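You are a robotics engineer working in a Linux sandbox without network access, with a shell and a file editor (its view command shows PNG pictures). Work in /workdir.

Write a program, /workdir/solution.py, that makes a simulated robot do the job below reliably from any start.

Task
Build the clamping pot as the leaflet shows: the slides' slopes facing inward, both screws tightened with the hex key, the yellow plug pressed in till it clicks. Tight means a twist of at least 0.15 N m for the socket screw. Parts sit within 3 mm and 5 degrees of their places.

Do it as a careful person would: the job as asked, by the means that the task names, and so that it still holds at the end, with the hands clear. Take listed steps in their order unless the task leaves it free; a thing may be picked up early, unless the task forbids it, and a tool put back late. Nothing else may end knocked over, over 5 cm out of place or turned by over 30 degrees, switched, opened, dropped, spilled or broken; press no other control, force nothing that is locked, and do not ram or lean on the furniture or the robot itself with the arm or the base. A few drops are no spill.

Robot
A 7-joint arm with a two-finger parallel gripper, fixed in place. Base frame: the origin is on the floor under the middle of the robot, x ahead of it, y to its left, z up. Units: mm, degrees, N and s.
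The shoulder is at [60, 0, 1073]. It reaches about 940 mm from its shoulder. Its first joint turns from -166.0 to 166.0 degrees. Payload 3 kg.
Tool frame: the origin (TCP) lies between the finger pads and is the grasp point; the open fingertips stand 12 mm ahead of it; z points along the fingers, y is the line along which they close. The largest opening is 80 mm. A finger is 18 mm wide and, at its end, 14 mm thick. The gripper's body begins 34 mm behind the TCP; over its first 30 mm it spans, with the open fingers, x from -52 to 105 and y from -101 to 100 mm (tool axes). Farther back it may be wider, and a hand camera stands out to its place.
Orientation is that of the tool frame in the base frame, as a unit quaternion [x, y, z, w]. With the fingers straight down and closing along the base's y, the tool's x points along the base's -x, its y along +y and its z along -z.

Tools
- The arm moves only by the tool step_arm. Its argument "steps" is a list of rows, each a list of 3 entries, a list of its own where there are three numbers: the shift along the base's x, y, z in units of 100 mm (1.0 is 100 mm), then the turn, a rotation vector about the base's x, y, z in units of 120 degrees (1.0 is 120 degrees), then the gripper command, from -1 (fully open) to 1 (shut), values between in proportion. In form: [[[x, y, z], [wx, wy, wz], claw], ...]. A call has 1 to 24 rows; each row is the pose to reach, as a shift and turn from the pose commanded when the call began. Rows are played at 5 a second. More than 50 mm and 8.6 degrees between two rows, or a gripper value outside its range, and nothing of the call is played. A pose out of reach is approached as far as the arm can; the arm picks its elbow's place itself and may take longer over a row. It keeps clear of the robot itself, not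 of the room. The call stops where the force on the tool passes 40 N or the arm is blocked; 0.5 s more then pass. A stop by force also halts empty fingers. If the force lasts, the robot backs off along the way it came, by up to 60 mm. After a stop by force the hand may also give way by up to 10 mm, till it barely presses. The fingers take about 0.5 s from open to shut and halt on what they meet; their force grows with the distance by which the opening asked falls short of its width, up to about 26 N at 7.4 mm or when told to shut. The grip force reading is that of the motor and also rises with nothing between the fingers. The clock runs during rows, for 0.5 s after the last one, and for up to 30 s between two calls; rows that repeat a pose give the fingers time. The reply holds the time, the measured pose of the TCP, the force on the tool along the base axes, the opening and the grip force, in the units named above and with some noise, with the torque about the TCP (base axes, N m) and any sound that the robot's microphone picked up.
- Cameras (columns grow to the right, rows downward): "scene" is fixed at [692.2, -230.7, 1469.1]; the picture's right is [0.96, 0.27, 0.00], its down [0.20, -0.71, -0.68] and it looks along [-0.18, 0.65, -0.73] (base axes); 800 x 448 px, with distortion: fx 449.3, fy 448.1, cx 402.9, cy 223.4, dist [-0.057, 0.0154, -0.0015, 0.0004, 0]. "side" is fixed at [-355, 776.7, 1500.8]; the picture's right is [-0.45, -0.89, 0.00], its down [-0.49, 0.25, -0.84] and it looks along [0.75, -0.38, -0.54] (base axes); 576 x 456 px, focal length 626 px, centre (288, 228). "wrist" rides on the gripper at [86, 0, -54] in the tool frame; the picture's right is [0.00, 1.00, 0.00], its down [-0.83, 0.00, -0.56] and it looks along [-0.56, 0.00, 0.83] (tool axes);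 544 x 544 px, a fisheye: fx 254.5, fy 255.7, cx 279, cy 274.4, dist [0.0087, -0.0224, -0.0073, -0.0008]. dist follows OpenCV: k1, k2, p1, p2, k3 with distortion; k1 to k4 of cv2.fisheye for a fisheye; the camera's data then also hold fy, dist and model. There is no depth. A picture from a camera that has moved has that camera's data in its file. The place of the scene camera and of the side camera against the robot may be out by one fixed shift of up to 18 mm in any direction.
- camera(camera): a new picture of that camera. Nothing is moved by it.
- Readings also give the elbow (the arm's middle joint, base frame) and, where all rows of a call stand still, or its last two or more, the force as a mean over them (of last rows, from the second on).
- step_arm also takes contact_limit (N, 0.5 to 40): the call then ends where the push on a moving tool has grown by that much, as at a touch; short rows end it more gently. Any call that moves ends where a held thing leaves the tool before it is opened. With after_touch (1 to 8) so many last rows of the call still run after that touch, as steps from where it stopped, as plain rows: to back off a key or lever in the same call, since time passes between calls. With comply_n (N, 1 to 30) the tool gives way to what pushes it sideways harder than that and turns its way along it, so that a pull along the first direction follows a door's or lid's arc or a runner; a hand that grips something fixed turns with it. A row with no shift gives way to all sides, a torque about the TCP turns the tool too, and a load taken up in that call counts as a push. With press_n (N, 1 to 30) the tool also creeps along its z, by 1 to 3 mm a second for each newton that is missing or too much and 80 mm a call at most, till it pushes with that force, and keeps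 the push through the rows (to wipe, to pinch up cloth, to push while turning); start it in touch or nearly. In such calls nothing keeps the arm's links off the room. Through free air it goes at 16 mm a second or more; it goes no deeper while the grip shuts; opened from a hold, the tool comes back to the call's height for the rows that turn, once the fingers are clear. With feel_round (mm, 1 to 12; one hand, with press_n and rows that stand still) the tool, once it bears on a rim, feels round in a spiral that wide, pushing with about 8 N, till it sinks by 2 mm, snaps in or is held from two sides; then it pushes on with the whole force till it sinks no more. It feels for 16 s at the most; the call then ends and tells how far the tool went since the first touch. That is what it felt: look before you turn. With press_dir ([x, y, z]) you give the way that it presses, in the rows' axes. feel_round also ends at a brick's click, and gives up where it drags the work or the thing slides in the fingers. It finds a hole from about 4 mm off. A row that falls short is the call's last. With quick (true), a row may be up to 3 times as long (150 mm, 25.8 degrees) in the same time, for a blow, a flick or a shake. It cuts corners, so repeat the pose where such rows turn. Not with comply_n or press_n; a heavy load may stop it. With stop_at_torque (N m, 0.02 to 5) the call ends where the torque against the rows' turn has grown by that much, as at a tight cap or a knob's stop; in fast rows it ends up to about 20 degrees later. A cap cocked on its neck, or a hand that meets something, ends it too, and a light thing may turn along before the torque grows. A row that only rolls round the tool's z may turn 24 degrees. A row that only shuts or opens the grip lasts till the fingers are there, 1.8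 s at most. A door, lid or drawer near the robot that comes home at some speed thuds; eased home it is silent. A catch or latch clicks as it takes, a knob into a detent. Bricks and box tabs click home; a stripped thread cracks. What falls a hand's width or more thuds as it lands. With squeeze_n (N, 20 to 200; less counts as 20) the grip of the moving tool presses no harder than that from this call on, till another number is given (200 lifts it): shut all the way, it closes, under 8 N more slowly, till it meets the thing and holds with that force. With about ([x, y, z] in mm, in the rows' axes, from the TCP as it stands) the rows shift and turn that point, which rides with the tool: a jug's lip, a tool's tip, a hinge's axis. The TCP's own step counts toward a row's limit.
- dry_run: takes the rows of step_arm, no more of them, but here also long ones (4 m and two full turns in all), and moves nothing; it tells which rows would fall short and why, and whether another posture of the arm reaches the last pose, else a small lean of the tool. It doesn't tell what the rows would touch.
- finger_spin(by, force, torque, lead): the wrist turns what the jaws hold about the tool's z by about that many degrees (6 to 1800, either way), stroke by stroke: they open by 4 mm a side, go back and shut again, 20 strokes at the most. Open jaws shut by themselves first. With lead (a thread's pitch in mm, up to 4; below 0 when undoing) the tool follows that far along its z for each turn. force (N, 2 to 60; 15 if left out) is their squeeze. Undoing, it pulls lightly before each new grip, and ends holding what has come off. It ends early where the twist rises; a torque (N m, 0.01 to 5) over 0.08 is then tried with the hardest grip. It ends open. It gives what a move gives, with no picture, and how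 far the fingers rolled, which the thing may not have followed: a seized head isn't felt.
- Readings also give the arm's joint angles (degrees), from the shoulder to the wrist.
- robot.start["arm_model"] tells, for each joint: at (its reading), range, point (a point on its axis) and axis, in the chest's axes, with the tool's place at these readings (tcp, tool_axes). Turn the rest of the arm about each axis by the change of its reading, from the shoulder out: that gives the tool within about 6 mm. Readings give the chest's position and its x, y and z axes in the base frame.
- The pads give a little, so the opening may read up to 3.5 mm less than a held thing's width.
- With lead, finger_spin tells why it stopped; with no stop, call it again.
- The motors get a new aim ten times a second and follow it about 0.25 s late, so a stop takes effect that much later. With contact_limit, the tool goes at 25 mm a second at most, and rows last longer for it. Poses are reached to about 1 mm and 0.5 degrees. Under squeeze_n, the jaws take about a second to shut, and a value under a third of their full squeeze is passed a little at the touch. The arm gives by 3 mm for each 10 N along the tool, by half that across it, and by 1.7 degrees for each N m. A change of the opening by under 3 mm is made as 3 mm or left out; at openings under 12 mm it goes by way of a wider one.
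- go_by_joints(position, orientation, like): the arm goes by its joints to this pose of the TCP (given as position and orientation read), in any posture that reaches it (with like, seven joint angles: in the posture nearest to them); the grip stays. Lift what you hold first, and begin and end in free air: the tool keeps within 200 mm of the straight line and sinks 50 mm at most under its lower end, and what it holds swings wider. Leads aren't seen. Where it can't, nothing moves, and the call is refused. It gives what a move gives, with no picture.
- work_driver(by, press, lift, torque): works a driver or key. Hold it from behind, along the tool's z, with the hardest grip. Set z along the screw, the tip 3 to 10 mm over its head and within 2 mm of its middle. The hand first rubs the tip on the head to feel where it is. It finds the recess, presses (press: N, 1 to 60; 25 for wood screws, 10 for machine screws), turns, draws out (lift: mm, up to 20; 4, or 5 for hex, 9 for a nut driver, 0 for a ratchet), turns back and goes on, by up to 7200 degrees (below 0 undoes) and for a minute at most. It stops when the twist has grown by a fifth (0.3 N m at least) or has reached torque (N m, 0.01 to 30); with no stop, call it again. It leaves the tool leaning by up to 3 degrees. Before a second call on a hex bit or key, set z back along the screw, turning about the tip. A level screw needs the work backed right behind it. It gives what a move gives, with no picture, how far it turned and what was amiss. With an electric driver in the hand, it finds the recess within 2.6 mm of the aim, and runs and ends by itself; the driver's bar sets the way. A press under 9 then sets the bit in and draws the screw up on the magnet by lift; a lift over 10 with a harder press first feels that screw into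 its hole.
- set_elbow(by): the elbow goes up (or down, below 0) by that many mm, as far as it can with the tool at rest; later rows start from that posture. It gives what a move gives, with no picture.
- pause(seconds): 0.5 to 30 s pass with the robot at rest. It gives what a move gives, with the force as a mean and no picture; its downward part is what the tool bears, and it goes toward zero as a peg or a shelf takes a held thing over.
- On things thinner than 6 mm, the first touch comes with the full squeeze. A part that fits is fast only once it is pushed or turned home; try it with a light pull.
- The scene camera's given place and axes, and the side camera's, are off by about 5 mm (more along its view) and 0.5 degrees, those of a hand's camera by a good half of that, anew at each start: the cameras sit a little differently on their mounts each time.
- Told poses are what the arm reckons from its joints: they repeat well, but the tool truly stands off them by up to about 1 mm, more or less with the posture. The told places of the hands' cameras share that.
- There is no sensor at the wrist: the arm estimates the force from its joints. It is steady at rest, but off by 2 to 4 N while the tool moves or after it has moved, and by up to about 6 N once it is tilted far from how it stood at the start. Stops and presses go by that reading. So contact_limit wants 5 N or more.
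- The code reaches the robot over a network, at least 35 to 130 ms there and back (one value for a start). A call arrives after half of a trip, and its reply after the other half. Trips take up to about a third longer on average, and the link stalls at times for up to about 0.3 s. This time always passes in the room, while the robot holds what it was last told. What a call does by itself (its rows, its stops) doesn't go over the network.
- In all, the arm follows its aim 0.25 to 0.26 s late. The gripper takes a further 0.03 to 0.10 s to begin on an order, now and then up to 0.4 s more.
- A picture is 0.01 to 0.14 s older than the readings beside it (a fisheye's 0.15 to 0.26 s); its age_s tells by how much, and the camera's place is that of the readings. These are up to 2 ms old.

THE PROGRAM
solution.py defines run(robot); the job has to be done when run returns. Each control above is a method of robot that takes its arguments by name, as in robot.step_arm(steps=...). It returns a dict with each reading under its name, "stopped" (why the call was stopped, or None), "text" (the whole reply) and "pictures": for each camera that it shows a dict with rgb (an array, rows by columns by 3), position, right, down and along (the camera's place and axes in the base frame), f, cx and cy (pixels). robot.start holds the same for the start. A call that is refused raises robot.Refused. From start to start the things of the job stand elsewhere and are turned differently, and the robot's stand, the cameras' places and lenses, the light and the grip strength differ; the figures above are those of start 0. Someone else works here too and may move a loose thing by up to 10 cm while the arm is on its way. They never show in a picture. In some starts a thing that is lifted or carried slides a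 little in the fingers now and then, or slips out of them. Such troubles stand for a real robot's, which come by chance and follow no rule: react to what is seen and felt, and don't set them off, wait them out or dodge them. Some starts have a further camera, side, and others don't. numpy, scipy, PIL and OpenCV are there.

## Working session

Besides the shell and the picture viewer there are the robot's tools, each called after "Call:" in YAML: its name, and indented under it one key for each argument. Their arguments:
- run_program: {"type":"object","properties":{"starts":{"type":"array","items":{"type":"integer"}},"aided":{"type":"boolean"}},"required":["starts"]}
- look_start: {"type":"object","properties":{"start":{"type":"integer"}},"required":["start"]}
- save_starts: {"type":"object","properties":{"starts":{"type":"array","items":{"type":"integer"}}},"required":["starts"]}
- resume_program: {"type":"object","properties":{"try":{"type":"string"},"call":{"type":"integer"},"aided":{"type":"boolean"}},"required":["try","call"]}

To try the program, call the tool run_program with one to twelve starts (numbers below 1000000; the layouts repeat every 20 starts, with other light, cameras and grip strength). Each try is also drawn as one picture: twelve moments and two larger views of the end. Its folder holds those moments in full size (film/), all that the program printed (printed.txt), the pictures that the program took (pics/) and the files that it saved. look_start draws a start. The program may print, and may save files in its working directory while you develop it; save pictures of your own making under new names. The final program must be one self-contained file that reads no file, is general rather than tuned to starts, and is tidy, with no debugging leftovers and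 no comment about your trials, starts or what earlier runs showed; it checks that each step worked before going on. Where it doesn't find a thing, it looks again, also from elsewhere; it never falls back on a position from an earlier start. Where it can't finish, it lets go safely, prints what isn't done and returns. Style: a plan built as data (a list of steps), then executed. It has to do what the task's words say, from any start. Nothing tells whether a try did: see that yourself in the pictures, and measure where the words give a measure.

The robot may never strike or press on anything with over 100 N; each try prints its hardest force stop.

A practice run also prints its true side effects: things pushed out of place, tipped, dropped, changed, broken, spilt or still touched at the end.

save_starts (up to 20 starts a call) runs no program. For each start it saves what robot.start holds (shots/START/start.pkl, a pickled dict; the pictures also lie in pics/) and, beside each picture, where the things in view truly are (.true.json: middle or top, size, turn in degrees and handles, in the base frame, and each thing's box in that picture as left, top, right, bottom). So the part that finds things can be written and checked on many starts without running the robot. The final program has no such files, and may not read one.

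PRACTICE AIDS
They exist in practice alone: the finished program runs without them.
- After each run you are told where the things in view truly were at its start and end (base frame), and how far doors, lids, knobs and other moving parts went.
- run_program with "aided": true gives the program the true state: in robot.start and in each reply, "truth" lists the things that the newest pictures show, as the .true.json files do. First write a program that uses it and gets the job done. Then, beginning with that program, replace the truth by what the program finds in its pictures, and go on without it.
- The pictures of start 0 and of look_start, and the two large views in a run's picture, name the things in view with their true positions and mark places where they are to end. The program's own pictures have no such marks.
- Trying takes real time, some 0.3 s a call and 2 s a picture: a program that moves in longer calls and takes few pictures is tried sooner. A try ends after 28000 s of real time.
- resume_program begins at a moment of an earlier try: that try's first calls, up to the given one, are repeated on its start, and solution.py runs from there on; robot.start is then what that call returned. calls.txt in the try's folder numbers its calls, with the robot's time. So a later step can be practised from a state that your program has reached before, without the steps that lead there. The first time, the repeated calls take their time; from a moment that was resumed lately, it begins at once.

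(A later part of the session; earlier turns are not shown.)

```bash
cd /workdir && cat src/50_find.py src/60_reach.py
```

```text
# ---------------------------------------------------------------- finding the kit

def disc(radius):
    size = int(np.ceil(radius))
    kernel = (np.hypot(*np.mgrid[-size:size + 1, -size:size + 1]) <= radius).astype(np.float32)
    return kernel / kernel.sum()


def spot(image, inner, outer):
    """How much more of the image lies within inner cells of each cell than in the ring out to outer."""
    within, all_of = (cv2.filter2D(image.astype(np.float32), -1, disc(r)) for r in (inner, outer))
    return within - (all_of * outer ** 2 - within * inner ** 2) / (outer ** 2 - inner ** 2)


def kit_guesses(views):
    """Places to look for the housing: it stands between the blue cover and the red springs."""
    points = grid(np.array([0, 0, BENCH_GUESS + 30]), 1000, 4)
    guesses = []
    for view in views:
        shown = view.within(view.project(points), 1)
        blue, red = (view.sample(view.mask(colour), points) * shown for colour in ("blue", "red"))
        round_blue = spot(blue, 16.5, 25)
        springs = cv2.filter2D(np.minimum(np.maximum(spot(red, 2.5, 6), 0), red), -1, disc(24))
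        for index in peaks(round_blue, 0.4, 20)[:3]:
            apart = np.linalg.norm(points - points[index], axis=-1)
            beside = springs * (apart > 280) * (apart < 480)
            middle = points[beside >= 0.9 * beside.max()].mean(0) if beside.max() > 0.005 else points[index]
            guesses.append((round_blue[index] + min(20 * beside.max(), 0.5), (points[index] + middle) / 2))
    return [place for _, place in sorted(guesses, key=lambda guess: -guess[0])]


def ring_pairs(view, centre, reach):
    """Poses of the things that have two green rings on a diagonal, as the housing and the cover do."""
    points = grid(centre, reach, 1.0)
    green = view.sample(view.mask("green"), points) * view.within(view.project(points))
    score = spot(green, 8.5, 14)
    rings = [(score[index], points[index]) for index in peaks(score, 0.04, 10)[:12]]
    pairs = [(min(s, t), upright((a + b) / 2, heading(b - a) - 45)) for (s, a), (t, b) in itertools.combinations(rings, 2)
             if abs(np.linalg.norm(b - a) / np.hypot(2 * HOLE, 2 * HOLE) - 1) < 0.15]
    return [pose for _, pose in sorted(pairs, key=lambda pair: -pair[0])]


def find_housing(view, centre, reach, yaw=None):
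    """The housing's pose from one view; of its two like headings, the one nearer to yaw."""
    for pose in ring_pairs(view, centre, reach):
        if view.sample(view.mask("blue"), carry(pose, ring(50, 24))).mean() < 0.2:
            if yaw is not None and abs(wrap(heading(pose[:, 0]) - yaw)) > 90:
                pose = pose @ upright((0, 0, 0), 180)
            pose, agree = fit(HOUSING, pose, [view], [5, 5, 15, 0.3, 0.3, 4], (8, 6, 4, 3, 2, 1.5))
            if agree > 0.5:
                return pose
    return None


def votes(views, points, measure, things=(), near=np.inf, doubt=0.3):
    """The mean of measure(view, points) at each point of a grid, over the views that show that point.

    With more doubt, it takes more and nearer views to come up to that mean.
    """
    total, count = np.zeros((2, *points.shape[:2]), np.float32)
    coarse = points[1::3, 1::3]
    for view in views:
        distance = np.linalg.norm(coarse - view.eye, axis=-1)
        weight = 300 ** 2 / (distance ** 2 + 150 ** 2) * (distance < near)
        weight[weight > 0] *= view.shows(coarse[weight > 0], things, -1)
        weight = cv2.resize(weight, points.shape[1::-1])
        if weight.any():
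            total[weight > 0] += weight[weight > 0] * measure(view, points[weight > 0])
            count += weight
    return total / (count + doubt)


def colour_at(colour):
    return lambda view, points: view.sample(view.mask(colour), points)


def find_slab(kind, views, housing, known):
    """The pose of the tray or the mat, by the colour just inside its rim against that just outside."""
    half, height = kind.shape.solids[0].corners[:, :2].max(0), -kind.shape.corners[:, 2].min()
    points = grid(housing[:3, 3] + Z * (height - HOUSING_HEIGHT), 520, 4)
    seen = votes(views, points, colour_at(kind.colour), known)
    seen *= heights(known, points * (1, 1, 0)) == 0
    guesses = []
    for yaw in range(0, 180, 5):
        outside = (abs(grid(np.zeros(3), 180, 4) @ turn(Z * yaw))[..., :2] - half).max(-1)
        inner, outer = (outside > -16) & (outside <= 0), (outside > 4) & (outside < 20)
        score = cv2.filter2D(seen, -1, (inner / inner.sum() - outer / outer.sum()).astype(np.float32))
        guesses.append((score.max(), upright(points.reshape(-1, 3)[score.argmax()], yaw)))
    score, pose = max(guesses, key=lambda guess: guess[0])
    fits = [fit(kind.shape, pose @ upright((0, 0, 0), flip), views, [6, 6, 1, 0.1, 0.1, 3], (7, 5, 3, 2), known)
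            for flip in (0, 180)]
    pose, agree = max(fits, key=lambda found: found[1])
    return Thing(kind, pose) if score > 0.3 and agree > 0.3 else None


def find_leaflet(views, housing):
    """The leaflet's pose, from the two blue pictures in its lowest row."""
    points = grid(housing[:3, 3] + Z * (LEAFLET_PICTURES[0][2] - HOUSING_HEIGHT), 440, 3)
    blue = votes(views, points, colour_at("blue"))
    score = spot(blue, 8, 16)
    found = []
    for first, second in itertools.permutations([points[index] for index in peaks(score, 0.15, 20)[:5]], 2):
        span = np.subtract(*LEAFLET_PICTURES[::-1])
        pose = upright(first, heading(second - first) - heading(span)) @ pose_of(-np.array(LEAFLET_PICTURES[0]))
        if abs(np.linalg.norm(second - first) - np.linalg.norm(span)) < 20 and carry(inverse(pose), housing[:3, 3])[1] < 0:
            found.append(fit(LEAFLET, pose, views, [8, 8, 0.5, 0.1, 0.1, 3], (10, 7, 4, 2)))
    pose, agree = max(found, key=lambda pair: pair[1], default=(None, 0))
    return Thing(KINDS["leaflet"], pose) if agree > 0.25 else None


def heights(things, points):
    """The height of the highest of the things over each point of a level grid at height 0; 0 where there is none."""
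    tops = np.zeros(points.shape[:2])
    for thing in things:
        for solid in thing.shape.solids:
            corners = carry(thing.pose, solid.corners)
            columns, rows = (slice(*np.searchsorted(line, (ends.min(), ends.max())))
                             for line, ends in ((points[0, :, 0], corners[:, 0]), (points[:, 0, 1], corners[:, 1])))
            if tops[rows, columns].size:
                tops[rows, columns] = np.maximum(tops[rows, columns], solid.tops(thing.pose, points[rows, columns]))
    return tops


# ---------------------------------------------------------------- finding the parts

SURE, LIKELY, POSSIBLE = 0.64, 0.45, 0.3        # how well a part matches the pictures
FLAT, LEANING = (3, 3, 0.2, 0.7, 0.7, 10), (3, 3, 3, 10, 10, 10)        # how far the pose of a part may be out


def pin_at(view, points):
    """How well the sides and the rim of a pin that stood on each of the points would match the edges in the view."""
    grey = np.log(view.smooth().mean(2) + 12)
    slopes = np.dstack([cv2.Sobel(grey, -1, 1, 0), cv2.Sobel(grey, -1, 0, 1)]) / 0.2

    def edge(pixels, outward):
        slope, outward = np.mean([sample(slopes, at) for at in pixels], axis=0), unit(outward)
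        askew = slope[..., 0] * outward[..., 1] - slope[..., 1] * outward[..., 0]
        return np.clip(abs((slope * outward).sum(-1)) - abs(askew), -1, 1)

    across = unit(np.cross(points - view.eye, Z))
    foot, top = view.project(points), view.project(points + 30 * Z)
    side, back = (view.project(points + 30 * Z + way) - top for way in (across, np.cross(Z, across)))
    sides = [edge([foot + (top - foot) * share + way for share in (0.3, 0.5, 0.7, 0.85)], way) for way in (-3.8 * side, 3.8 * side)]
    rim = [edge([top + way], way) for way in (x * side + y * back for x, y, _ in ring(3.6, 8))]
    return np.min(sides, axis=0) + 2 * np.mean(rim, axis=0)


def streaks(shine, step, yaw):
    """How much each cell of a level grid looks like the middle of the streak of light on a pin that lies along yaw."""
    def mean_at(ahead, aside):
        cells = abs(grid(np.zeros(3), 30, step) @ turn(Z * yaw) - (ahead, aside, 0))
        kernel = (cells[..., 0] < 5) & (cells[..., 1] < 2.5)
        return cv2.filter2D(shine, -1, (kernel / kernel.sum()).astype(np.float32))

    around = [mean_at(*offset) for offset in ((-24, 0), (24, 0), (0, -9), (0, 9))]
    return np.min([mean_at(ahead, 0) for ahead in (-9, 0, 9)], axis=0) - np.max(around, axis=0)


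def pin_guesses(kind, views, points, free, step, things, square):
    """Places where a pin may stand or lie, each with its rest and heading; the likeliest of each sort first."""
    edges = votes(views, points + 22 * Z, lambda view, at: pin_at(view, at - 22 * Z), things, 280, 5)
    shine = votes(views, points + 6 * Z, colour_at("shiny"), things, 340)
    yaws = range(0, 180, 12)
    lying = np.array([streaks(shine, step, yaw) for yaw in yaws])
    yield [(points[index], [(-Z, square)]) for index in peaks((edges + spot(edges, 1, 4)) * free, 0.4, 12 / step)]
    yield [(points[index], [(X, yaws[lying[:, index[0], index[1]].argmax()])]) for index in peaks(lying.max(0) * free, 0.2, 12 / step)]


def colour_guesses(kind, views, points, free, step, things, square):
    """Places where there is a spot of the kind's colour, the likeliest first, each with all rests and headings."""
    flat = kind.resting(kind.rests[0][0])
    seen = votes(views, points + Z * carry(flat, kind.middle)[2], colour_at(kind.colour), things, 340)
    size = np.sqrt(np.prod(np.ptp(carry(flat, kind.painted.corners), axis=0)[:2])) / 2
    ways = [(down, square + yaw) for down, period in kind.rests for yaw in np.arange(0, period or 1, kind.grain)]
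    score = spot(seen, size / step, (1.3 * size + 6) / step)
    yield [(points[index], ways) for index in peaks(score * free, 0.1, 0.8 * kind.radius / step)]


def guesses(kind, views, centre, reach, supports, others):
    """Groups of poses that a part of that kind may have, each with the shifts by which they may be out."""
    trays = [thing.pose for thing in supports if thing.kind.name == "tray"]
    nests, square = [tray @ nest for tray in trays for nest in kind.nests], sum(heading(tray[:, 0]) for tray in trays)
    for place, poses in itertools.groupby(nests, key=lambda pose: tuple(pose[:2, 3].round())):
        if np.abs(place - centre[:2]).max() < reach:
            yield list(poses), np.zeros((1, 3))
    step = 4 if kind.radius > 22 else 2 if kind.colour else 1.5
    points = grid(np.r_[centre[:2], 0], reach, step)
    crowd, points[..., 2] = heights(others, points), heights(supports, points)
    search = colour_guesses if kind.colour else pin_guesses
    for ranking in search(kind, views, points, crowd <= points[..., 2], step, supports + others, square):
        for place, ways in ranking[:2 + min(int(reach / 40), 2 * kind.count + 2)]:
            for height in np.unique(heights(supports, grid(place * (1, 1, 0), 7, 7)).round(1)):
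                yield [kind.resting(down, np.r_[place[:2], height], yaw) for down, yaw in ways], grid(np.zeros(3), 10, 1.25).reshape(-1, 3)


def fill(kind, poses, shifts, view, cells=40):
    """For each pose and shift, how much more of the kind's colour lies inside the outline than just outside."""
    middle = carry(poses[0], kind.middle)
    centre = view.project(middle)
    outlines = [view.project(np.array([carry(pose, solid.corners) for pose in poses])) - centre for solid in kind.painted.solids]
    cell = max(abs(pixels).max() for pixels in outlines) / (cells / 2 - 4)
    kernels = []
    for index in range(len(poses)):
        inside = np.zeros((cells, cells), np.uint8)
        for pixels in outlines:
            cv2.fillConvexPoly(inside, cv2.convexHull(((pixels[index] / cell + cells / 2) * 16).astype(np.int32)), 1, shift=4)
        outside = cv2.dilate(inside, np.ones((5, 5))) - inside
        kernels.append((inside / inside.sum() - outside / outside.sum()).ravel())
    window = (np.dstack(np.mgrid[:cells, :cells][::-1]).reshape(-1, 2) - cells / 2) * cell
    scores = kernels @ sample(view.mask(kind.colour), view.project(middle + shifts) + window[:, None])
    if len(kind.greens):
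        marks = view.project(np.array([carry(pose, kind.greens) for pose in poses])[:, :, None] + shifts)
        scores += (sample(view.mask("green"), marks) - sample(view.mask(kind.colour), marks) + 1).mean(1)
    return scores


def contrast(paints, pose, views, things):
    """The share of the outlines of coloured shapes, where they show, with more of the colour just inside than just outside."""
    steps = [np.zeros(1)]
    for view, (shape, colour) in itertools.product(views, paints):
        _, pixels, _, normals = outline(view, shape, pose, things, True)
        steps.append(sample(view.mask(colour), pixels - 2.5 * normals) - sample(view.mask(colour), pixels + 2.5 * normals))
    return ramp(np.concatenate(steps), 0.03, 0.3).mean()


def best_views(views, point, things, near):
    """The nearest views that show the point, from different directions."""
    chosen = []
    for view in sorted(views, key=lambda view: np.linalg.norm(view.eye - point)):
        if len(chosen) < 4 and np.linalg.norm(view.eye - point) < near and view.shows(point + ring(3, 4), things, -1).all() \
                and all(angle_between(view.eye - point, other.eye - point) > 10 for other in chosen):
            chosen.append(view)
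    return chosen


def settle(kind, pose, views, things, spread=FLAT):
    """The part that is near that pose, with a score from 0 to 1 for how well it matches the views."""
    paints = [(kind.painted, kind.colour)] + ([(kind.shaft, "black")] if kind.shaft else [])
    if kind.colour:
        pose, agree = fit(kind.painted, pose, views, spread, (7, 4, 2.5), things, kind.colour)
    if kind.shaft and spread is LEANING:
        swung = [pose @ pose_of(kind.middle, turn(X * angle)) @ pose_of(-kind.middle) for angle in np.arange(-21, 22, 1.5)]
        pose = max(swung, key=lambda pose: contrast(paints[1:], pose, views, ()))
    if kind.crisp:
        pose, agree = fit(kind.shape, pose, views, spread, (3.5, 2, 1.5), things)
    return Thing(kind, pose, agree * (contrast(paints, pose, views, things) if kind.colour else 1))


def best_of(things):
    return max(things, key=lambda thing: thing.score)


def shortlist(kind, poses, shifts, views, things, most=10):
    """Of these poses, each with the best of the shifts, those that suit the colours best; with a score, and the views to use."""
    middle = carry(poses[0], kind.middle)
    views = best_views(views, middle + Z * 0.3 * np.ptp(kind.painted.corners @ poses[0][2, :3]), things, 250 + 6 * kind.radius)
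    if len(views) < 2 or not kind.colour:
        return float(len(views) > 1), poses[:most], views
    scores, chosen = np.mean([fill(kind, poses, shifts, view) for view in views], axis=0), []
    for index in np.argsort(-scores.max(1)):
        if len(chosen) < min(most, 2 + len(poses) // 24) and scores[index].max() >= scores.max() - 0.2 * abs(scores.max()) \
                and all(np.linalg.norm(change_between(poses[index], other)[3:]) > 1.6 * kind.grain for other in chosen):
            chosen.append(shifted(poses[index], shifts[scores[index].argmax()]))
    return scores.max() + (len(shifts) == 1), chosen, views


def overlap(thing, other):
    """Whether the two would fill the same space."""
    return any((solid.gaps(carry(inverse(a.pose), b.middle)) < 2).all()
               for a, b in ((thing, other), (other, thing)) for solid in a.shape.solids)


def stands(part):
    return part.pose[2, 2] > 0.95


def alike(thing, other, shift, angle):
    """Whether two parts of one kind lie in the same place and the same way, to within that shift and angle."""
    kind = thing.kind
    axes = [2] if len(kind.twins) > 2 else [0, 2]
    turned = min(max(angle_between((thing.pose @ twin)[:3, axis], other.pose[:3, axis]) for axis in axes) for twin in kind.twins)
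    return np.linalg.norm(thing.middle - other.middle) < shift and turned < angle


def detect(kind, views, centre, reach, supports, others):
    """What may be parts of that kind within reach of the centre, the surest first."""
    found, things = [], supports + others
    lists = [shortlist(kind, *guess, views, things) for guess in guesses(kind, views, centre, reach, supports, others)]
    for promise, poses, seen_in in sorted(lists, key=lambda entry: -entry[0]):
        sure = [thing for thing in found if thing.score > SURE]
        if promise > 0.2 and len(sure) < kind.count and not any(overlap(Thing(kind, poses[0]), thing) for thing in sure):
            part = best_of(settle(kind, pose, seen_in, things) for pose in poses)
            floats = part.corners[:, 2].min() > heights(supports, grid(part.middle * (1, 1, 0), 3, 3)).max() + 3
            found.append(replace(part, score=part.score * (0.7 if floats else 1)))
    parts = []
    for thing in sorted(found, key=lambda thing: -thing.score):
        if thing.score > 0.12 and not any(overlap(thing, other) for other in others + parts):
            parts.append(thing)
    return parts


@functools.lru_cache(maxsize=None)
def attitudes(kind):
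    """Rotations that are spread evenly over the ways in which a part can lie or lean."""
    step = np.clip(kind.grain, 12, 20)
    axes = [level(137.5 * i) * np.sqrt(1 - z * z) + Z * z for i, z in enumerate(np.linspace(-1, 1, int(41253 / step ** 2)))]
    rotations = [swing(Z, axis) @ turn(Z * spin) for axis in axes for spin in np.arange(0, 360 / len(kind.twins) - 4, step)]
    downs = np.array([twin[:3, :3] @ unit(down) for down, _ in kind.rests for twin in kind.twins])
    return [rotation for rotation in rotations if (downs @ -rotation[2]).max() > 0.7]


def tumbles(part, views, things):
    """Poses near the part's place, at any height and slant, from which it is worth fitting its shape."""
    def at(middle, rotations):
        return [pose_of(middle - rotation @ kind.middle, rotation) for rotation in rotations]

    kind = part.kind
    if not kind.colour:
        tilts = [turn(unit(np.cross(part.pose[:3, 2], Z)) * tilt) @ part.pose[:3, :3] for tilt in (0, -20, 20)]
        return [pose for up in (0, 4, 8, 12) for pose in at(part.middle + up * Z, tilts)]
    rotations, near = attitudes(kind), np.array([-1, 0, 1]) * kind.radius / 10
    wide = box(*[np.linspace(-10, 10, 9)] * 2, np.linspace(-8, 20, 10)) * max(1, kind.radius / 30)
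    rough = shortlist(kind, at(part.middle, rotations[::1 + len(rotations) // 120]), wide, views, things)[1][0]
    return shortlist(kind, at(carry(rough, kind.middle), rotations), box(near, near, near), views, things)[1]


def examine(part, views, things):
    """The part as close views show it: as it was thought to lie, unless another pose suits them better."""
    def shown(thing):
        return sum(len(outline(view, kind.shape, thing.pose, things, False)[0]) for view in views) + 1

    def merit(thing):
        return thing.score * np.sqrt(min(1, shown(thing) / shown(part)))

    kind = part.kind
    poses = [part.pose, *(tumbles(part, views, things) if part.score < 0.55 else ())]
    rival = max((settle(kind, pose, views, things, LEANING) for pose in poses), key=merit)
    rival = settle(kind, rival.pose, views, things, LEANING)
    seldom_flat = kind.shaft and not stands(part)
    return rival if seldom_flat or merit(rival) > part.score + 0.08 and not alike(rival, part, 2, 5) else part


# ---------------------------------------------------------------- planning moves and views

BULK_MARGIN = 4.0       # the hand's body is less well known than the fingers


def hand_clearance(room, pose, sweep, opening, enough):
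    """The least gap, up to enough, that the hand leaves on its way from the pose by sweep."""
    enough = room.clearance(hand(opening), pose, sweep, enough)
    toward = pose[:3, :3].T @ (SHOULDER - pose[:3, 3])
    for shape, at in ((BULK, pose), (WRIST, pose @ upright((0, 0, 0), heading(toward)))):
        if enough > 0:
            enough = room.clearance(shape, at, sweep, enough + BULK_MARGIN) - BULK_MARGIN
    return enough


def route(room, start, goal, opening, load, lowest):
    """Poses that lead up, across and down to the goal, as low as is safe. The load is a thing in the tool's axes."""
    def clear(pose, after):
        sweep = after[:3, 3] - pose[:3, 3]
        return hand_clearance(room, pose, sweep, opening, 14) >= 14 and (
            load is None or room.clearance(load.shape, pose @ load.pose, sweep, 14) >= 14)

    for height in max(lowest, min(start[2, 3], goal[2, 3])) + np.arange(0, 200, 15):
        corners = [shifted(pose, Z * max(0, height - pose[2, 3])) for pose in (start, goal)]
        path = corners[:1] + between(*corners)
        if all(map(clear, path, path[1:] + path[-1:])):
            break
    return [*corners, goal]


def view_poses(arm, room, targets, distance):
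    """Free and reachable tool poses that have one of the targets in the middle of the picture."""
    poses = [arm.pose_to_see(target, heading(target - SHOULDER) + yaw, tilt, distance)
             for target in targets for yaw in range(-90, 181, 45) for tilt in (-15, 0, 20)]
    return [pose for pose in poses if strain(pose) < -8 and hand_clearance(room, pose, 150 * Z, 80, 15) >= 15]


def choose_views(earlier, candidates, spots, things, times, near, least):
    """Of the candidate views, the few with which each spot is seen that many times, from near and from different sides."""
    def sight(view):
        rays = view.eye - spots
        return view.shows(spots, things, -1) * ramp(np.linalg.norm(rays, axis=1), 1.15 * near, near), unit(rays)

    def take(index):
        seen[:] += worth[index]
        worth[:] = np.minimum(worth, np.where(worth[index] > 0, np.linalg.norm(rays - rays[index], axis=2) / 0.6, 1))

    if not candidates:
        return []
    worth, rays = map(np.array, zip(*map(sight, earlier + candidates)))
    seen, chosen = np.zeros(len(spots)), []
    for first in range(len(earlier)):
        take(first)
    while True:
        gains = (np.exp(-seen) * np.minimum(worth, np.maximum(times - seen, 0))).sum(1)
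        if gains.max() < least:
            return chosen
        take(gains.argmax())
        chosen.append((earlier + candidates)[gains.argmax()])
```

```bash
cd /workdir && cat src/65_grasp.py src/70_bench.py
```

```text
# ---------------------------------------------------------------- planning how to take and put a part

MOST_LEAN = 57.0
GAPS = ((12.0, 0.0), (6.0, 0.5))        # by how much the fingers open wider than the part, and the cost of that
SQUARE = [(0, 0)]                       # by how much the fingers come askew: about the vertical, and about the level
ROLLED = [(0, roll) for roll in (0, -7, 7, -14, 14)]
ASKEW = [(yaw, roll) for yaw in (0, -8, 8, -16, 16) for _, roll in ROLLED]
CROSSWISE = [(side * yaw, 0) for yaw in (24, 32, 40, 48) for side in (-1, 1)]
RELEASE = 6.0
MARGINS = ((1, 0.6, np.inf), (2, 0.6, 1.0), (2, 2.0, 0.25), (4, 0.6, 0.5), (7, 0.6, 0.2))      # sideways, upward, cost if less
LOW_CORNERS = np.vstack([box((97,), (-16, 16), (-46,)), box((-52,), (-22, 22), (-49,)), box((-21, 21), (-102, 102), (-34,))])


@functools.lru_cache(maxsize=None)
def fingertips(opening):
    ends = box(np.linspace(-9, 9, 5), (0, 4.7, 9.3, 14), (12,))
    sides = box((-9, 9), (0, 7, 14), (7, 2, -4))
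    return np.vstack([(np.vstack([ends, sides]) + Y * opening / 2) * (1, side, 1) for side in (1, -1)])


def hand_points(opening):
    """The fingertips, and points on the rest of the hand that a long part could meet."""
    fingers = box((-10.5, 10.5), (-opening / 2 - 3, opening / 2 + 3), (-12, -20, -28))
    palm = np.vstack([box(np.linspace(-21, 21, 7), (0,), (-34,)), box((-21, 21), (0,), (-42, -50)), box((-32, -42, -52), (0,), (-49,))])
    return np.vstack([fingertips(opening), fingers, palm])


@dataclass(eq=False)
class Hold:
    """The tool turned one way against a part, and the places where its centre may then be. All in the part's axes."""
    width: float
    rotation: np.ndarray
    places: np.ndarray
    costs: np.ndarray


@functools.lru_cache(maxsize=None)
def holds(kind):
    """A hold is the cheaper, the more of the part lies well inside the pads."""
    found, offsets = [], box(np.arange(-13.5, 14, 1.5), [0], np.arange(-24, 8.0))
    twins = np.array(kind.twins)[:, :3, :3]
    for pinch in kind.pinches:
        middle, choices = pinch.patch.mean(0), []
        for flip, pitch in itertools.product((0, 180), range(0, 360, 10)):
            rotation = swing(Y, pinch.axis) @ turn(Y * pitch) @ turn(Z * flip)
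            if any(abs(twins @ rotation - earlier).max((1, 2)).min() < 0.04 for earlier, _, _ in choices):
                continue
            x, _, z = np.moveaxis((pinch.patch - middle) @ rotation - offsets[:, None], -1, 0)
            covered = (ramp(9 - abs(x), 0.5, 6) * ramp(12 - z, 0.3, 4) * ramp(z, -6, -3)).sum(1)
            choices.append((rotation, middle + offsets @ rotation.T, covered))
        best = max(covered.max() for *_, covered in choices)
        for rotation, places, covered in choices:
            good = covered > 0.02 * best
            tips = places[good, None] + hand_points(pinch.width + 5) @ rotation.T
            good[good] = np.all([solid.gaps(tips).max(2).min(1) > 1.2 for solid in kind.shape.solids], axis=0)
            if good.any():
                off_centre = ((places[good] - middle) @ rotation[:, 0] / 12) ** 2
                found.append(Hold(pinch.width, rotation, places[good], 0.4 * (best / covered[good]) ** 0.8 + 0.3 * off_centre))
    return found


def suits(hold, pose, most_lean, most_roll=0.2):
    """Whether, with the part at that pose, the fingers close about level and point down enough."""
    _, closing, fingers = pose[2, :3] @ hold.rotation
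    return abs(closing) < most_roll and -fingers > np.cos(np.radians(most_lean))


@dataclass(eq=False)
class Reach:
    """One end of a move: a hold on the part at some pose, with what each of the hold's places costs there."""
    hold: Hold
    pose: np.ndarray
    opening: float
    costs: np.ndarray
    spent: bool = False


@dataclass
class Move:
    tool: np.ndarray        # where the part is taken
    way: list               # the shifts that lead away from there
    opening: float
    width: float
    held: np.ndarray        # the part's pose in the tool's axes
    goal: np.ndarray = None         # its pose as it is let go
    cost: float = 0.0
    settled: np.ndarray = None      # its pose after that, where it is only put down to be taken anew


class Planner:
    """Finds ways to carry a part among the other things."""

    def __init__(self, things):
        self.things, self.room, self.maps = things, Room(things), {}

    def ground(self, points):
        """Under each point, the heights that the fingers have to stay above, one for each of the margins."""
        centre = tuple((points.reshape(-1, 3)[0, :2] / 50).round() * 50)
        if centre not in self.maps:
            tops = heights(self.things, grid(np.r_[centre, 0], 150, 1.0)).astype(np.float32)
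            self.maps[centre] = np.dstack([cv2.dilate(tops, (disc(side) > 0).astype(np.uint8)) + up for side, up, _ in MARGINS])
        cells = (points[..., :2] - centre + 150.5).astype(int).clip(0, 300)
        return self.maps[centre][cells[..., 1], cells[..., 0]]

    def reach(self, hold, pose, opening, extra=0.0, floor=0.0):
        """The hold on a part at that pose, in a list that is empty if the arm or the fingers can't get there."""
        tool = pose @ pose_of(hold.places[hold.costs.argmin()], hold.rotation)
        if strain(tool) > 0:
            return []
        outposts = np.vstack([fingertips(opening) @ tool[:3, :3].T, LOW_CORNERS @ tool[:3, :3].T - Z * BULK_MARGIN])
        tips = carry(pose, hold.places)[:, None] + outposts
        costs = np.where((tips[..., 2:] < np.maximum(self.ground(tips), floor)).any(1), [cost for *_, cost in MARGINS], 0).sum(1)
        lean, yaw, bearing = lean_and_yaw(tool)
        costs += extra + lean @ lean / 30 ** 2 + ((yaw - bearing - 30) / 250) ** 2 + ramp(strain(tool), -25, 0)
        return [Reach(hold, pose, opening, costs)] if np.isfinite(costs).any() else []

    def takes(self, part, skews):
        """The ways to close the fingers on the part. Coming at it askew, they line it up as they close."""
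        found, floor, most_roll = [], part.corners[:, 2].min() + part.kind.sill, 0.5 if skews in (ASKEW, CROSSWISE) else 0.2
        for hold, twin in itertools.product(holds(part.kind), part.kind.twins):
            pose = part.pose @ twin
            closing = pose[:3, :3] @ hold.rotation[:, 1]
            for (yaw, roll), (gap, extra) in itertools.product(skews, GAPS) if suits(hold, pose, MOST_LEAN, most_roll) else ():
                skew = np.hypot(yaw, roll)
                turned = pose_of(part.middle, turn(Z * yaw + np.cross(closing, Z) * roll)) @ pose_of(-part.middle) @ pose
                cost = extra + skew / 10 + 5 * abs(closing[2])
                found += self.reach(hold, turned, hold.width + gap + max(0.25 * skew, 0.45 * abs(yaw) - 3), cost, floor)
        return found

    def way_out(self, part, tool, opening, straight=False):
        """Shifts by which the hand gets from the tool pose into the open with the part: straight up, or along the fingers."""
        rise = Z * (3 + max(0, self.ground(part.corners)[:, 3].max() - part.corners[:, 2].min()))
        for way in ([np.maximum(rise, 40 * Z)], [rise, rise - 55 * tool[:3, 2]])[:1 if straight else 2]:
            stops = [Z, *way, way[-1] + 120 * Z]
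            if all(hand_clearance(self.room, shifted(tool, a), b - a, opening, 0.5) >= 0.5 for a, b in zip(stops, stops[1:])) \
                    and self.room.clearance(part.shape, shifted(part.pose, way[-1]), 120 * Z, 2) >= 2:
                return way
        return None

    def moves(self, kind, takes, goals, most_lean=MOST_LEAN):
        """The ways to bring a part to one of the goals with one hold, the best first."""
        options = []
        for hold, group in itertools.groupby(takes, key=lambda take: take.hold):
            puts = [put for goal in goals if suits(hold, goal, most_lean) for put in self.reach(hold, goal, hold.width + RELEASE)]
            for take in group if puts else ():
                totals = hold.costs + take.costs + np.array([put.costs for put in puts])
                options += [(total[best], best, take, put) for put, total, best in zip(puts, totals, totals.argmin(1))]
        for cost, best, take, put in sorted(options, key=lambda option: option[0]):
            if cost < np.inf and not take.spent and not put.spent:
                grip = pose_of(take.hold.places[best], take.hold.rotation)
                if not (way := self.way_out(Thing(kind, take.pose), take.pose @ grip, take.opening)):
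                    take.spent = True
                    continue
                put.spent = True
                if self.way_out(Thing(kind, put.pose), put.pose @ grip, put.opening, straight=True):
                    yield Move(take.pose @ grip, way, take.opening, take.hold.width, inverse(grip), put.pose, cost)

    def to_seats(self, part, seats, most_lean, skews):
        goals = [seat @ twin for seat in seats for twin in part.kind.twins]
        return self.moves(part.kind, self.takes(part, skews), goals, most_lean)

    def to_rests(self, part, places, rests, skews):
        """Moves to one of the places, in each of the part's first so many rests."""
        kind, takes = part.kind, self.takes(part, skews) if rests else []
        for down, period in kind.rests[:rests]:
            flats = [kind.resting(down, place, yaw) for place in places for yaw in range(0, period or 1, 45)]
            flats = [flat for flat in flats if self.room.clearance(kind.shape, shifted(flat, 3 * Z), Z, 1) >= 1]
            goals = [(goal @ twin, flat) for flat in flats for goal in set_downs(kind, flat) for twin in kind.twins]
            for move in self.moves(kind, takes, [goal for goal, _ in goals]):
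                yield replace(move, settled=next(flat for goal, flat in goals if goal is move.goal))

    def choices(self, part, seats, most_lean, places):
        """Moves to a seat, or else to a rest from which further holds get there; the plainest first."""
        def leads_on(move):
            after, key = Thing(part.kind, move.settled), move.settled.tobytes()
            if key not in known:
                known[key] = any(self.to_seats(after, seats, most_lean, SQUARE)) \
                    or any(map(leads_on, self.to_rests(after, places, after.rest, SQUARE)))
            return known[key]

        known = {}
        yield from itertools.takewhile(lambda move: move.cost < 3, self.to_seats(part, seats, most_lean, SQUARE))
        yield from self.to_seats(part, seats, most_lean, ROLLED)
        for skews in (SQUARE, ASKEW, CROSSWISE):
            moves = self.to_rests(part, places, part.rest + 1, skews)
            yield from filter(leads_on, (move for move in moves if not alike(Thing(part.kind, move.settled), part, 15, 25)))
        yield from self.to_rests(part, places, part.rest, ASKEW)
        if all(np.linalg.norm(part.middle - place) > 50 for place in places):
            for skews in (ASKEW, CROSSWISE):
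                yield from self.to_rests(part, places, len(part.kind.rests), skews)


def set_downs(kind, flat):
    """Poses from which a part that is let go settles in the flat one, rather than toppling the other way."""
    def tipped(tip):
        part = Thing(kind, nudged(flat, np.r_[0, 0, 0, tip]))
        return Thing(kind, shifted(part.pose, Z * (Thing(kind, flat).corners[:, 2].min() + 1.5 - part.corners[:, 2].min())))

    axes = np.unique([flat[:3, :3] @ pinch.axis for pinch in kind.pinches], axis=0)
    tips = [axis * tip for axis in axes for tip in kind.tips if abs(axis[2]) < 0.1]
    return [tipped(0 * Z).pose] + [tipped(tip).pose for tip in tips if tipped(1.25 * tip).middle[2] > tipped(1.15 * tip).middle[2]]


# ---------------------------------------------------------------- the robot at the bench

ELBOW_ROOM = Shape().body(drum(35, 3, 30))
TALL_PARTS, SMALL_PARTS = ["cover", "key", "plug", "bush"], ["slide", "spring", "screw", "pin"]


class Mishap(Exception):
    """Something went wrong that a new try may put right."""


class Trouble(Exception):
    """Something that the robot could not put right."""


class Bench:
    """What the robot knows of the bench, and how it gets to know it."""

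    def __init__(self, robot):
        self.arm = Arm(robot)
        self.fixtures, self.loose, self.views = {}, [], []
        self.fitted = []        # the parts that are in the pot, in the housing's axes
        self.load = None        # the part in the fingers, in the tool's axes
        self.known = False      # whether the list of loose parts is up to date
        self.searches = 0       # how many surveys there have been since a part was last taken
        self.letdowns = []      # parts that could not be taken where they seemed to be

    @property
    def housing(self):
        return self.fixtures["housing"].pose

    def count(self, kind):
        return sum(part.kind is kind for part in self.fitted)

    def built(self):
        return [Thing(part.kind, self.housing @ part.pose) for part in self.fitted]

    def supports(self):
        """The things that parts can lie on, and all else that stands on the bench."""
        things = self.things()
        supports = [thing for thing in things if thing.kind.name in ("bench", "housing", "tray", "mat", "cover")]
        return supports, [thing for thing in things if thing not in supports]

    def things(self, but=None):
        return [*self.fixtures.values(), *self.built(), *(thing for thing in self.loose if thing is not but)]

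    def listed(self, kind):
        return [thing for thing in self.loose if thing.kind is kind]

    def room(self, *others):
        """What the hand has to keep clear of on its way. The key is allowed for even when it has not been seen."""
        guard = [Thing(KINDS["key's room"], self.fixtures["tray"].pose)] if "tray" in self.fixtures else []
        return Room([*self.things(), *guard, *others])

    def free_places(self, but):
        """Open places before the housing where a part can be put down, the handiest first.

        The tray's front end tells how far the bench is sure to go.
        """
        def cost(place):
            ahead = (centre - place) @ back
            return abs(np.linalg.norm(place - SHOULDER) - 600) - 3 * np.linalg.norm(place - centre) + max(ahead, 6 * ahead - 5 * front)

        tray, room, centre = self.fixtures["tray"], Room(self.things(but)), self.housing[:3, 3] - Z * HOUSING_HEIGHT
        back = self.fixtures.get("leaflet", tray).pose[:3, 1]
        front = ((centre - tray.corners) @ back).max()
        places = [place for radius in (150, 190) for place in ring(radius, 24, centre) if 0 < (centre - place) @ back < front + 30]
        return sorted((place for place in places if room.clearance(ELBOW_ROOM, pose_of(place), Z, 1) >= 1), key=cost)

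    def travel(self, goal, exactly=True):
        def path():
            return route(self.room(), arm.aim, goal, arm.opening, self.load, self.housing[2, 3] + 45)

        arm = self.arm
        arm.raise_elbow()
        if not arm.reaches(*(poses := path())):
            arm.unwind()
            poses = path()
        if not arm.move(*poses, step=30 if self.load else 45, settle=2) and (exactly or "out of reach" not in arm.text):
            self.known = False
            raise Mishap(arm.stopped or "the arm fell short")

    def look_from(self, poses):
        views = []
        self.arm.grip(80)
        while poses:
            poses = sorted(poses, key=lambda pose: len(between(self.arm.aim, pose)))
            self.travel(poses.pop(0), exactly=False)
            views.append(self.arm.look())
        return views

    def find_housing(self):
        """Looks where the first pictures suggest, and then all round the robot."""
        arm = self.arm
        places = kit_guesses([View(picture) for picture in arm.robot.start["pictures"].values()])[:4]
        looks = [(place, 300) for place in places] + [(level(angle) * 620, 400) for angle in range(120, -121, -30)]
        for place, distance in looks:
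            place = np.r_[place[:2], BENCH_GUESS + HOUSING_HEIGHT]
            pose = arm.pose_to_see(place, heading(place - SHOULDER), 5, distance)
            if strain(pose) < 0:
                arm.move(shifted(pose, Z * max(0, arm.aim[2, 3] - pose[2, 3])), pose, settle=2)
                housing = find_housing(arm.look(), place, 330)
                if housing is not None and self.calibrate(housing):
                    return
        raise Trouble("the housing was not found")

    def calibrate(self, housing):
        """Looks at the housing from all sides, which tells its place and the camera's."""
        arm, centre, views = self.arm, housing[:3, 3], []
        for yaw, tilt, distance in ((0, 0, 165), (-85, 5, 165), (-85, 30, 165), (0, -20, 200), (85, 5, 165), (85, 30, 165)):
            pose = arm.pose_to_see(centre, heading(centre - SHOULDER) + yaw, tilt, distance)
            if strain(pose) < 0:
                arm.move(pose, settle=2)
                views.append(arm.look())
        sightings = [(view, find_housing(view, centre, 80, heading(housing[:, 0]))) for view in views]
        sightings = [pair for pair in sightings if pair[1] is not None]
        if len(sightings) < 3:
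            return False
        arm.mount, housing, _ = calibrate(*zip(*sightings), arm.mount)
        for view in views:
            view.pose = view.tool @ arm.mount
        self.views = views
        self.fixtures = {"bench": Thing(KINDS["bench"], shifted(housing, -Z * HOUSING_HEIGHT)),
                         "housing": Thing(KINDS["housing"], housing)}
        return True

    def find_fixtures(self):
        fixtures = self.fixtures
        known = [fixtures["housing"]]
        leaflet = find_leaflet(self.views, self.housing) or fixtures.get("leaflet")
        known += [leaflet] if leaflet else []
        for thing in (leaflet, *(find_slab(KINDS[name], self.views, self.housing, known) for name in ("tray", "mat"))):
            if thing:
                fixtures[thing.kind.name] = thing
        if leaflet and "mat" in fixtures:
            mat = fixtures["mat"].pose[:3, 3] - Z * MAT_HEIGHT
            outward = leaflet.pose[:3, 0] * np.sign(leaflet.pose[:3, 0] @ (mat - self.housing[:3, 3]))
            fixtures["other job"] = Thing(KINDS["other job"], upright(mat + OWN_SPACE * outward, heading(outward)))

    def look_at(self, spots, targets, distance, earlier, times, least, subjects=()):
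        """New pictures, till the spots have been seen that many times from about that distance."""
        poses = view_poses(self.arm, self.room(*subjects), targets, distance)
        hiders = [thing for thing in self.things() if thing not in subjects]
        chosen = choose_views(earlier, [self.arm.view_from(pose) for pose in poses], spots, hiders, times, 1.2 * distance, least)
        return self.look_from([view.tool for view in chosen])

    def scan(self, margin, distance, times):
        """Takes pictures till the bench is well seen out to that far from the kit, and finds the fixtures in them."""
        floor = self.housing[2, 3] - HOUSING_HEIGHT
        points = grid(self.housing[:3, 3] * (1, 1, 0), 600, 20)
        kit = [thing for name, thing in self.fixtures.items() if name in ("housing", "tray", "mat")]
        away = 20 * ndimage.distance_transform_edt(heights(kit, points) == 0)
        points[..., 2] = heights(list(self.fixtures.values()), points)
        wanted = (away <= margin + 70 * (3 - len(kit))) & (points[..., 2] < floor + 65) \
            & (np.linalg.norm(points[..., :2] - SHOULDER[:2], axis=2) < 900)
        targets = points[::4, ::4][wanted[::4, ::4]] * (1, 1, 0) + Z * floor
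        self.views += self.look_at(points[wanted] + 6 * Z, targets, distance, self.views, times, 3.0)
        self.find_fixtures()

    def look_closely(self, part):
        """Pictures of the part from near by, and from different sides."""
        radius = part.kind.radius
        spots = part.middle + ring(0.7 * radius, 6) + Z * 0.5 * (part.corners[:, 2].max() - part.middle[2])
        for distance in 110 + radius * np.array([1, 3, 6]):
            views = self.look_at(spots, [part.middle], distance, [], 2.5, 0.3, [part])
            if len(views) > 1:
                break
        return views

    def confirm(self, part):
        """A part that is not on the list, as close pictures show it. If it is not there, its score tells so.

        Shadows spoil close pictures more than far ones, so its earlier score still counts if it is found unmoved.
        """
        kind, views = part.kind, self.look_closely(part)
        if len(views) < 2:
            return replace(part, score=0)
        found = detect(kind, views, part.middle, 25 + kind.radius, *self.supports())
        seen = examine(best_of([*found[:1], settle(kind, part.pose, views, self.things())]), views, self.things())
        if seen.score > 0.12 and alike(seen, part, 3, 15):
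            seen.score = max(seen.score, (seen.score + part.score) / 2)
        return seen

    def credible(self, part):
        """After fruitless searches, even a faint match is worth a try."""
        return part.score > POSSIBLE * 0.86 ** max(0, self.searches - 1)

    def doubt(self, part):
        return sum(other.kind is part.kind and np.linalg.norm(other.middle - part.middle) < 8 for other in self.letdowns)

    def take_stock(self, names, thorough):
        """Lists the loose parts of these kinds. If thorough, it takes a close look at those that are in doubt."""
        self.loose = [thing for thing in self.loose if thing.kind.name not in names]
        for kind in (KINDS[name] for name in names):
            missing, parts = kind.count - self.count(kind), []
            found = detect(kind, self.views, self.housing[:3, 3], 420, *self.supports()) if missing else []
            for part in sorted(found, key=self.doubt)[:missing + 3]:
                if sum(other.score > min(LIKELY, 1.5 * part.score) for other in parts) < missing:
                    seen = self.confirm(part) if thorough and (part.score < LIKELY or self.doubt(part)) else part
                    if not self.credible(seen):
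                        self.letdowns += [part] * thorough
                    elif not any(overlap(seen, other) for other in parts):
                        parts.append(seen)
            self.loose += sorted(parts, key=lambda part: 0.1 * self.doubt(part) - part.score)[:missing]

    def survey(self):
        """Finds the fixtures and all loose parts. After a fruitless time it looks farther, and from more sides."""
        again, self.searches = self.searches, self.searches + 1
        if again > 5:
            raise Trouble("something is missing or out of reach")
        if self.fixtures:
            self.views = []
        else:
            self.find_housing()
            self.find_fixtures()
        self.scan(50, 260, 1)
        if not all(name in self.fixtures for name in ("tray", "mat", "leaflet")):
            self.scan(120 + 40 * again, 260, 2)
        if "tray" not in self.fixtures:
            raise Mishap("the tray was not found")
        self.take_stock(TALL_PARTS, False)
        self.scan(90 + 40 * again, 190, 2.5 + 0.5 * min(again, 2))
        self.take_stock(TALL_PARTS + SMALL_PARTS, False)
        for name in TALL_PARTS + SMALL_PARTS:
            parts = [part for part in self.listed(KINDS[name]) if part.score > LIKELY and not self.doubt(part)]
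            if len(parts) + self.count(KINDS[name]) < KINDS[name].count:
                self.take_stock([name], True)
        self.known = True
```

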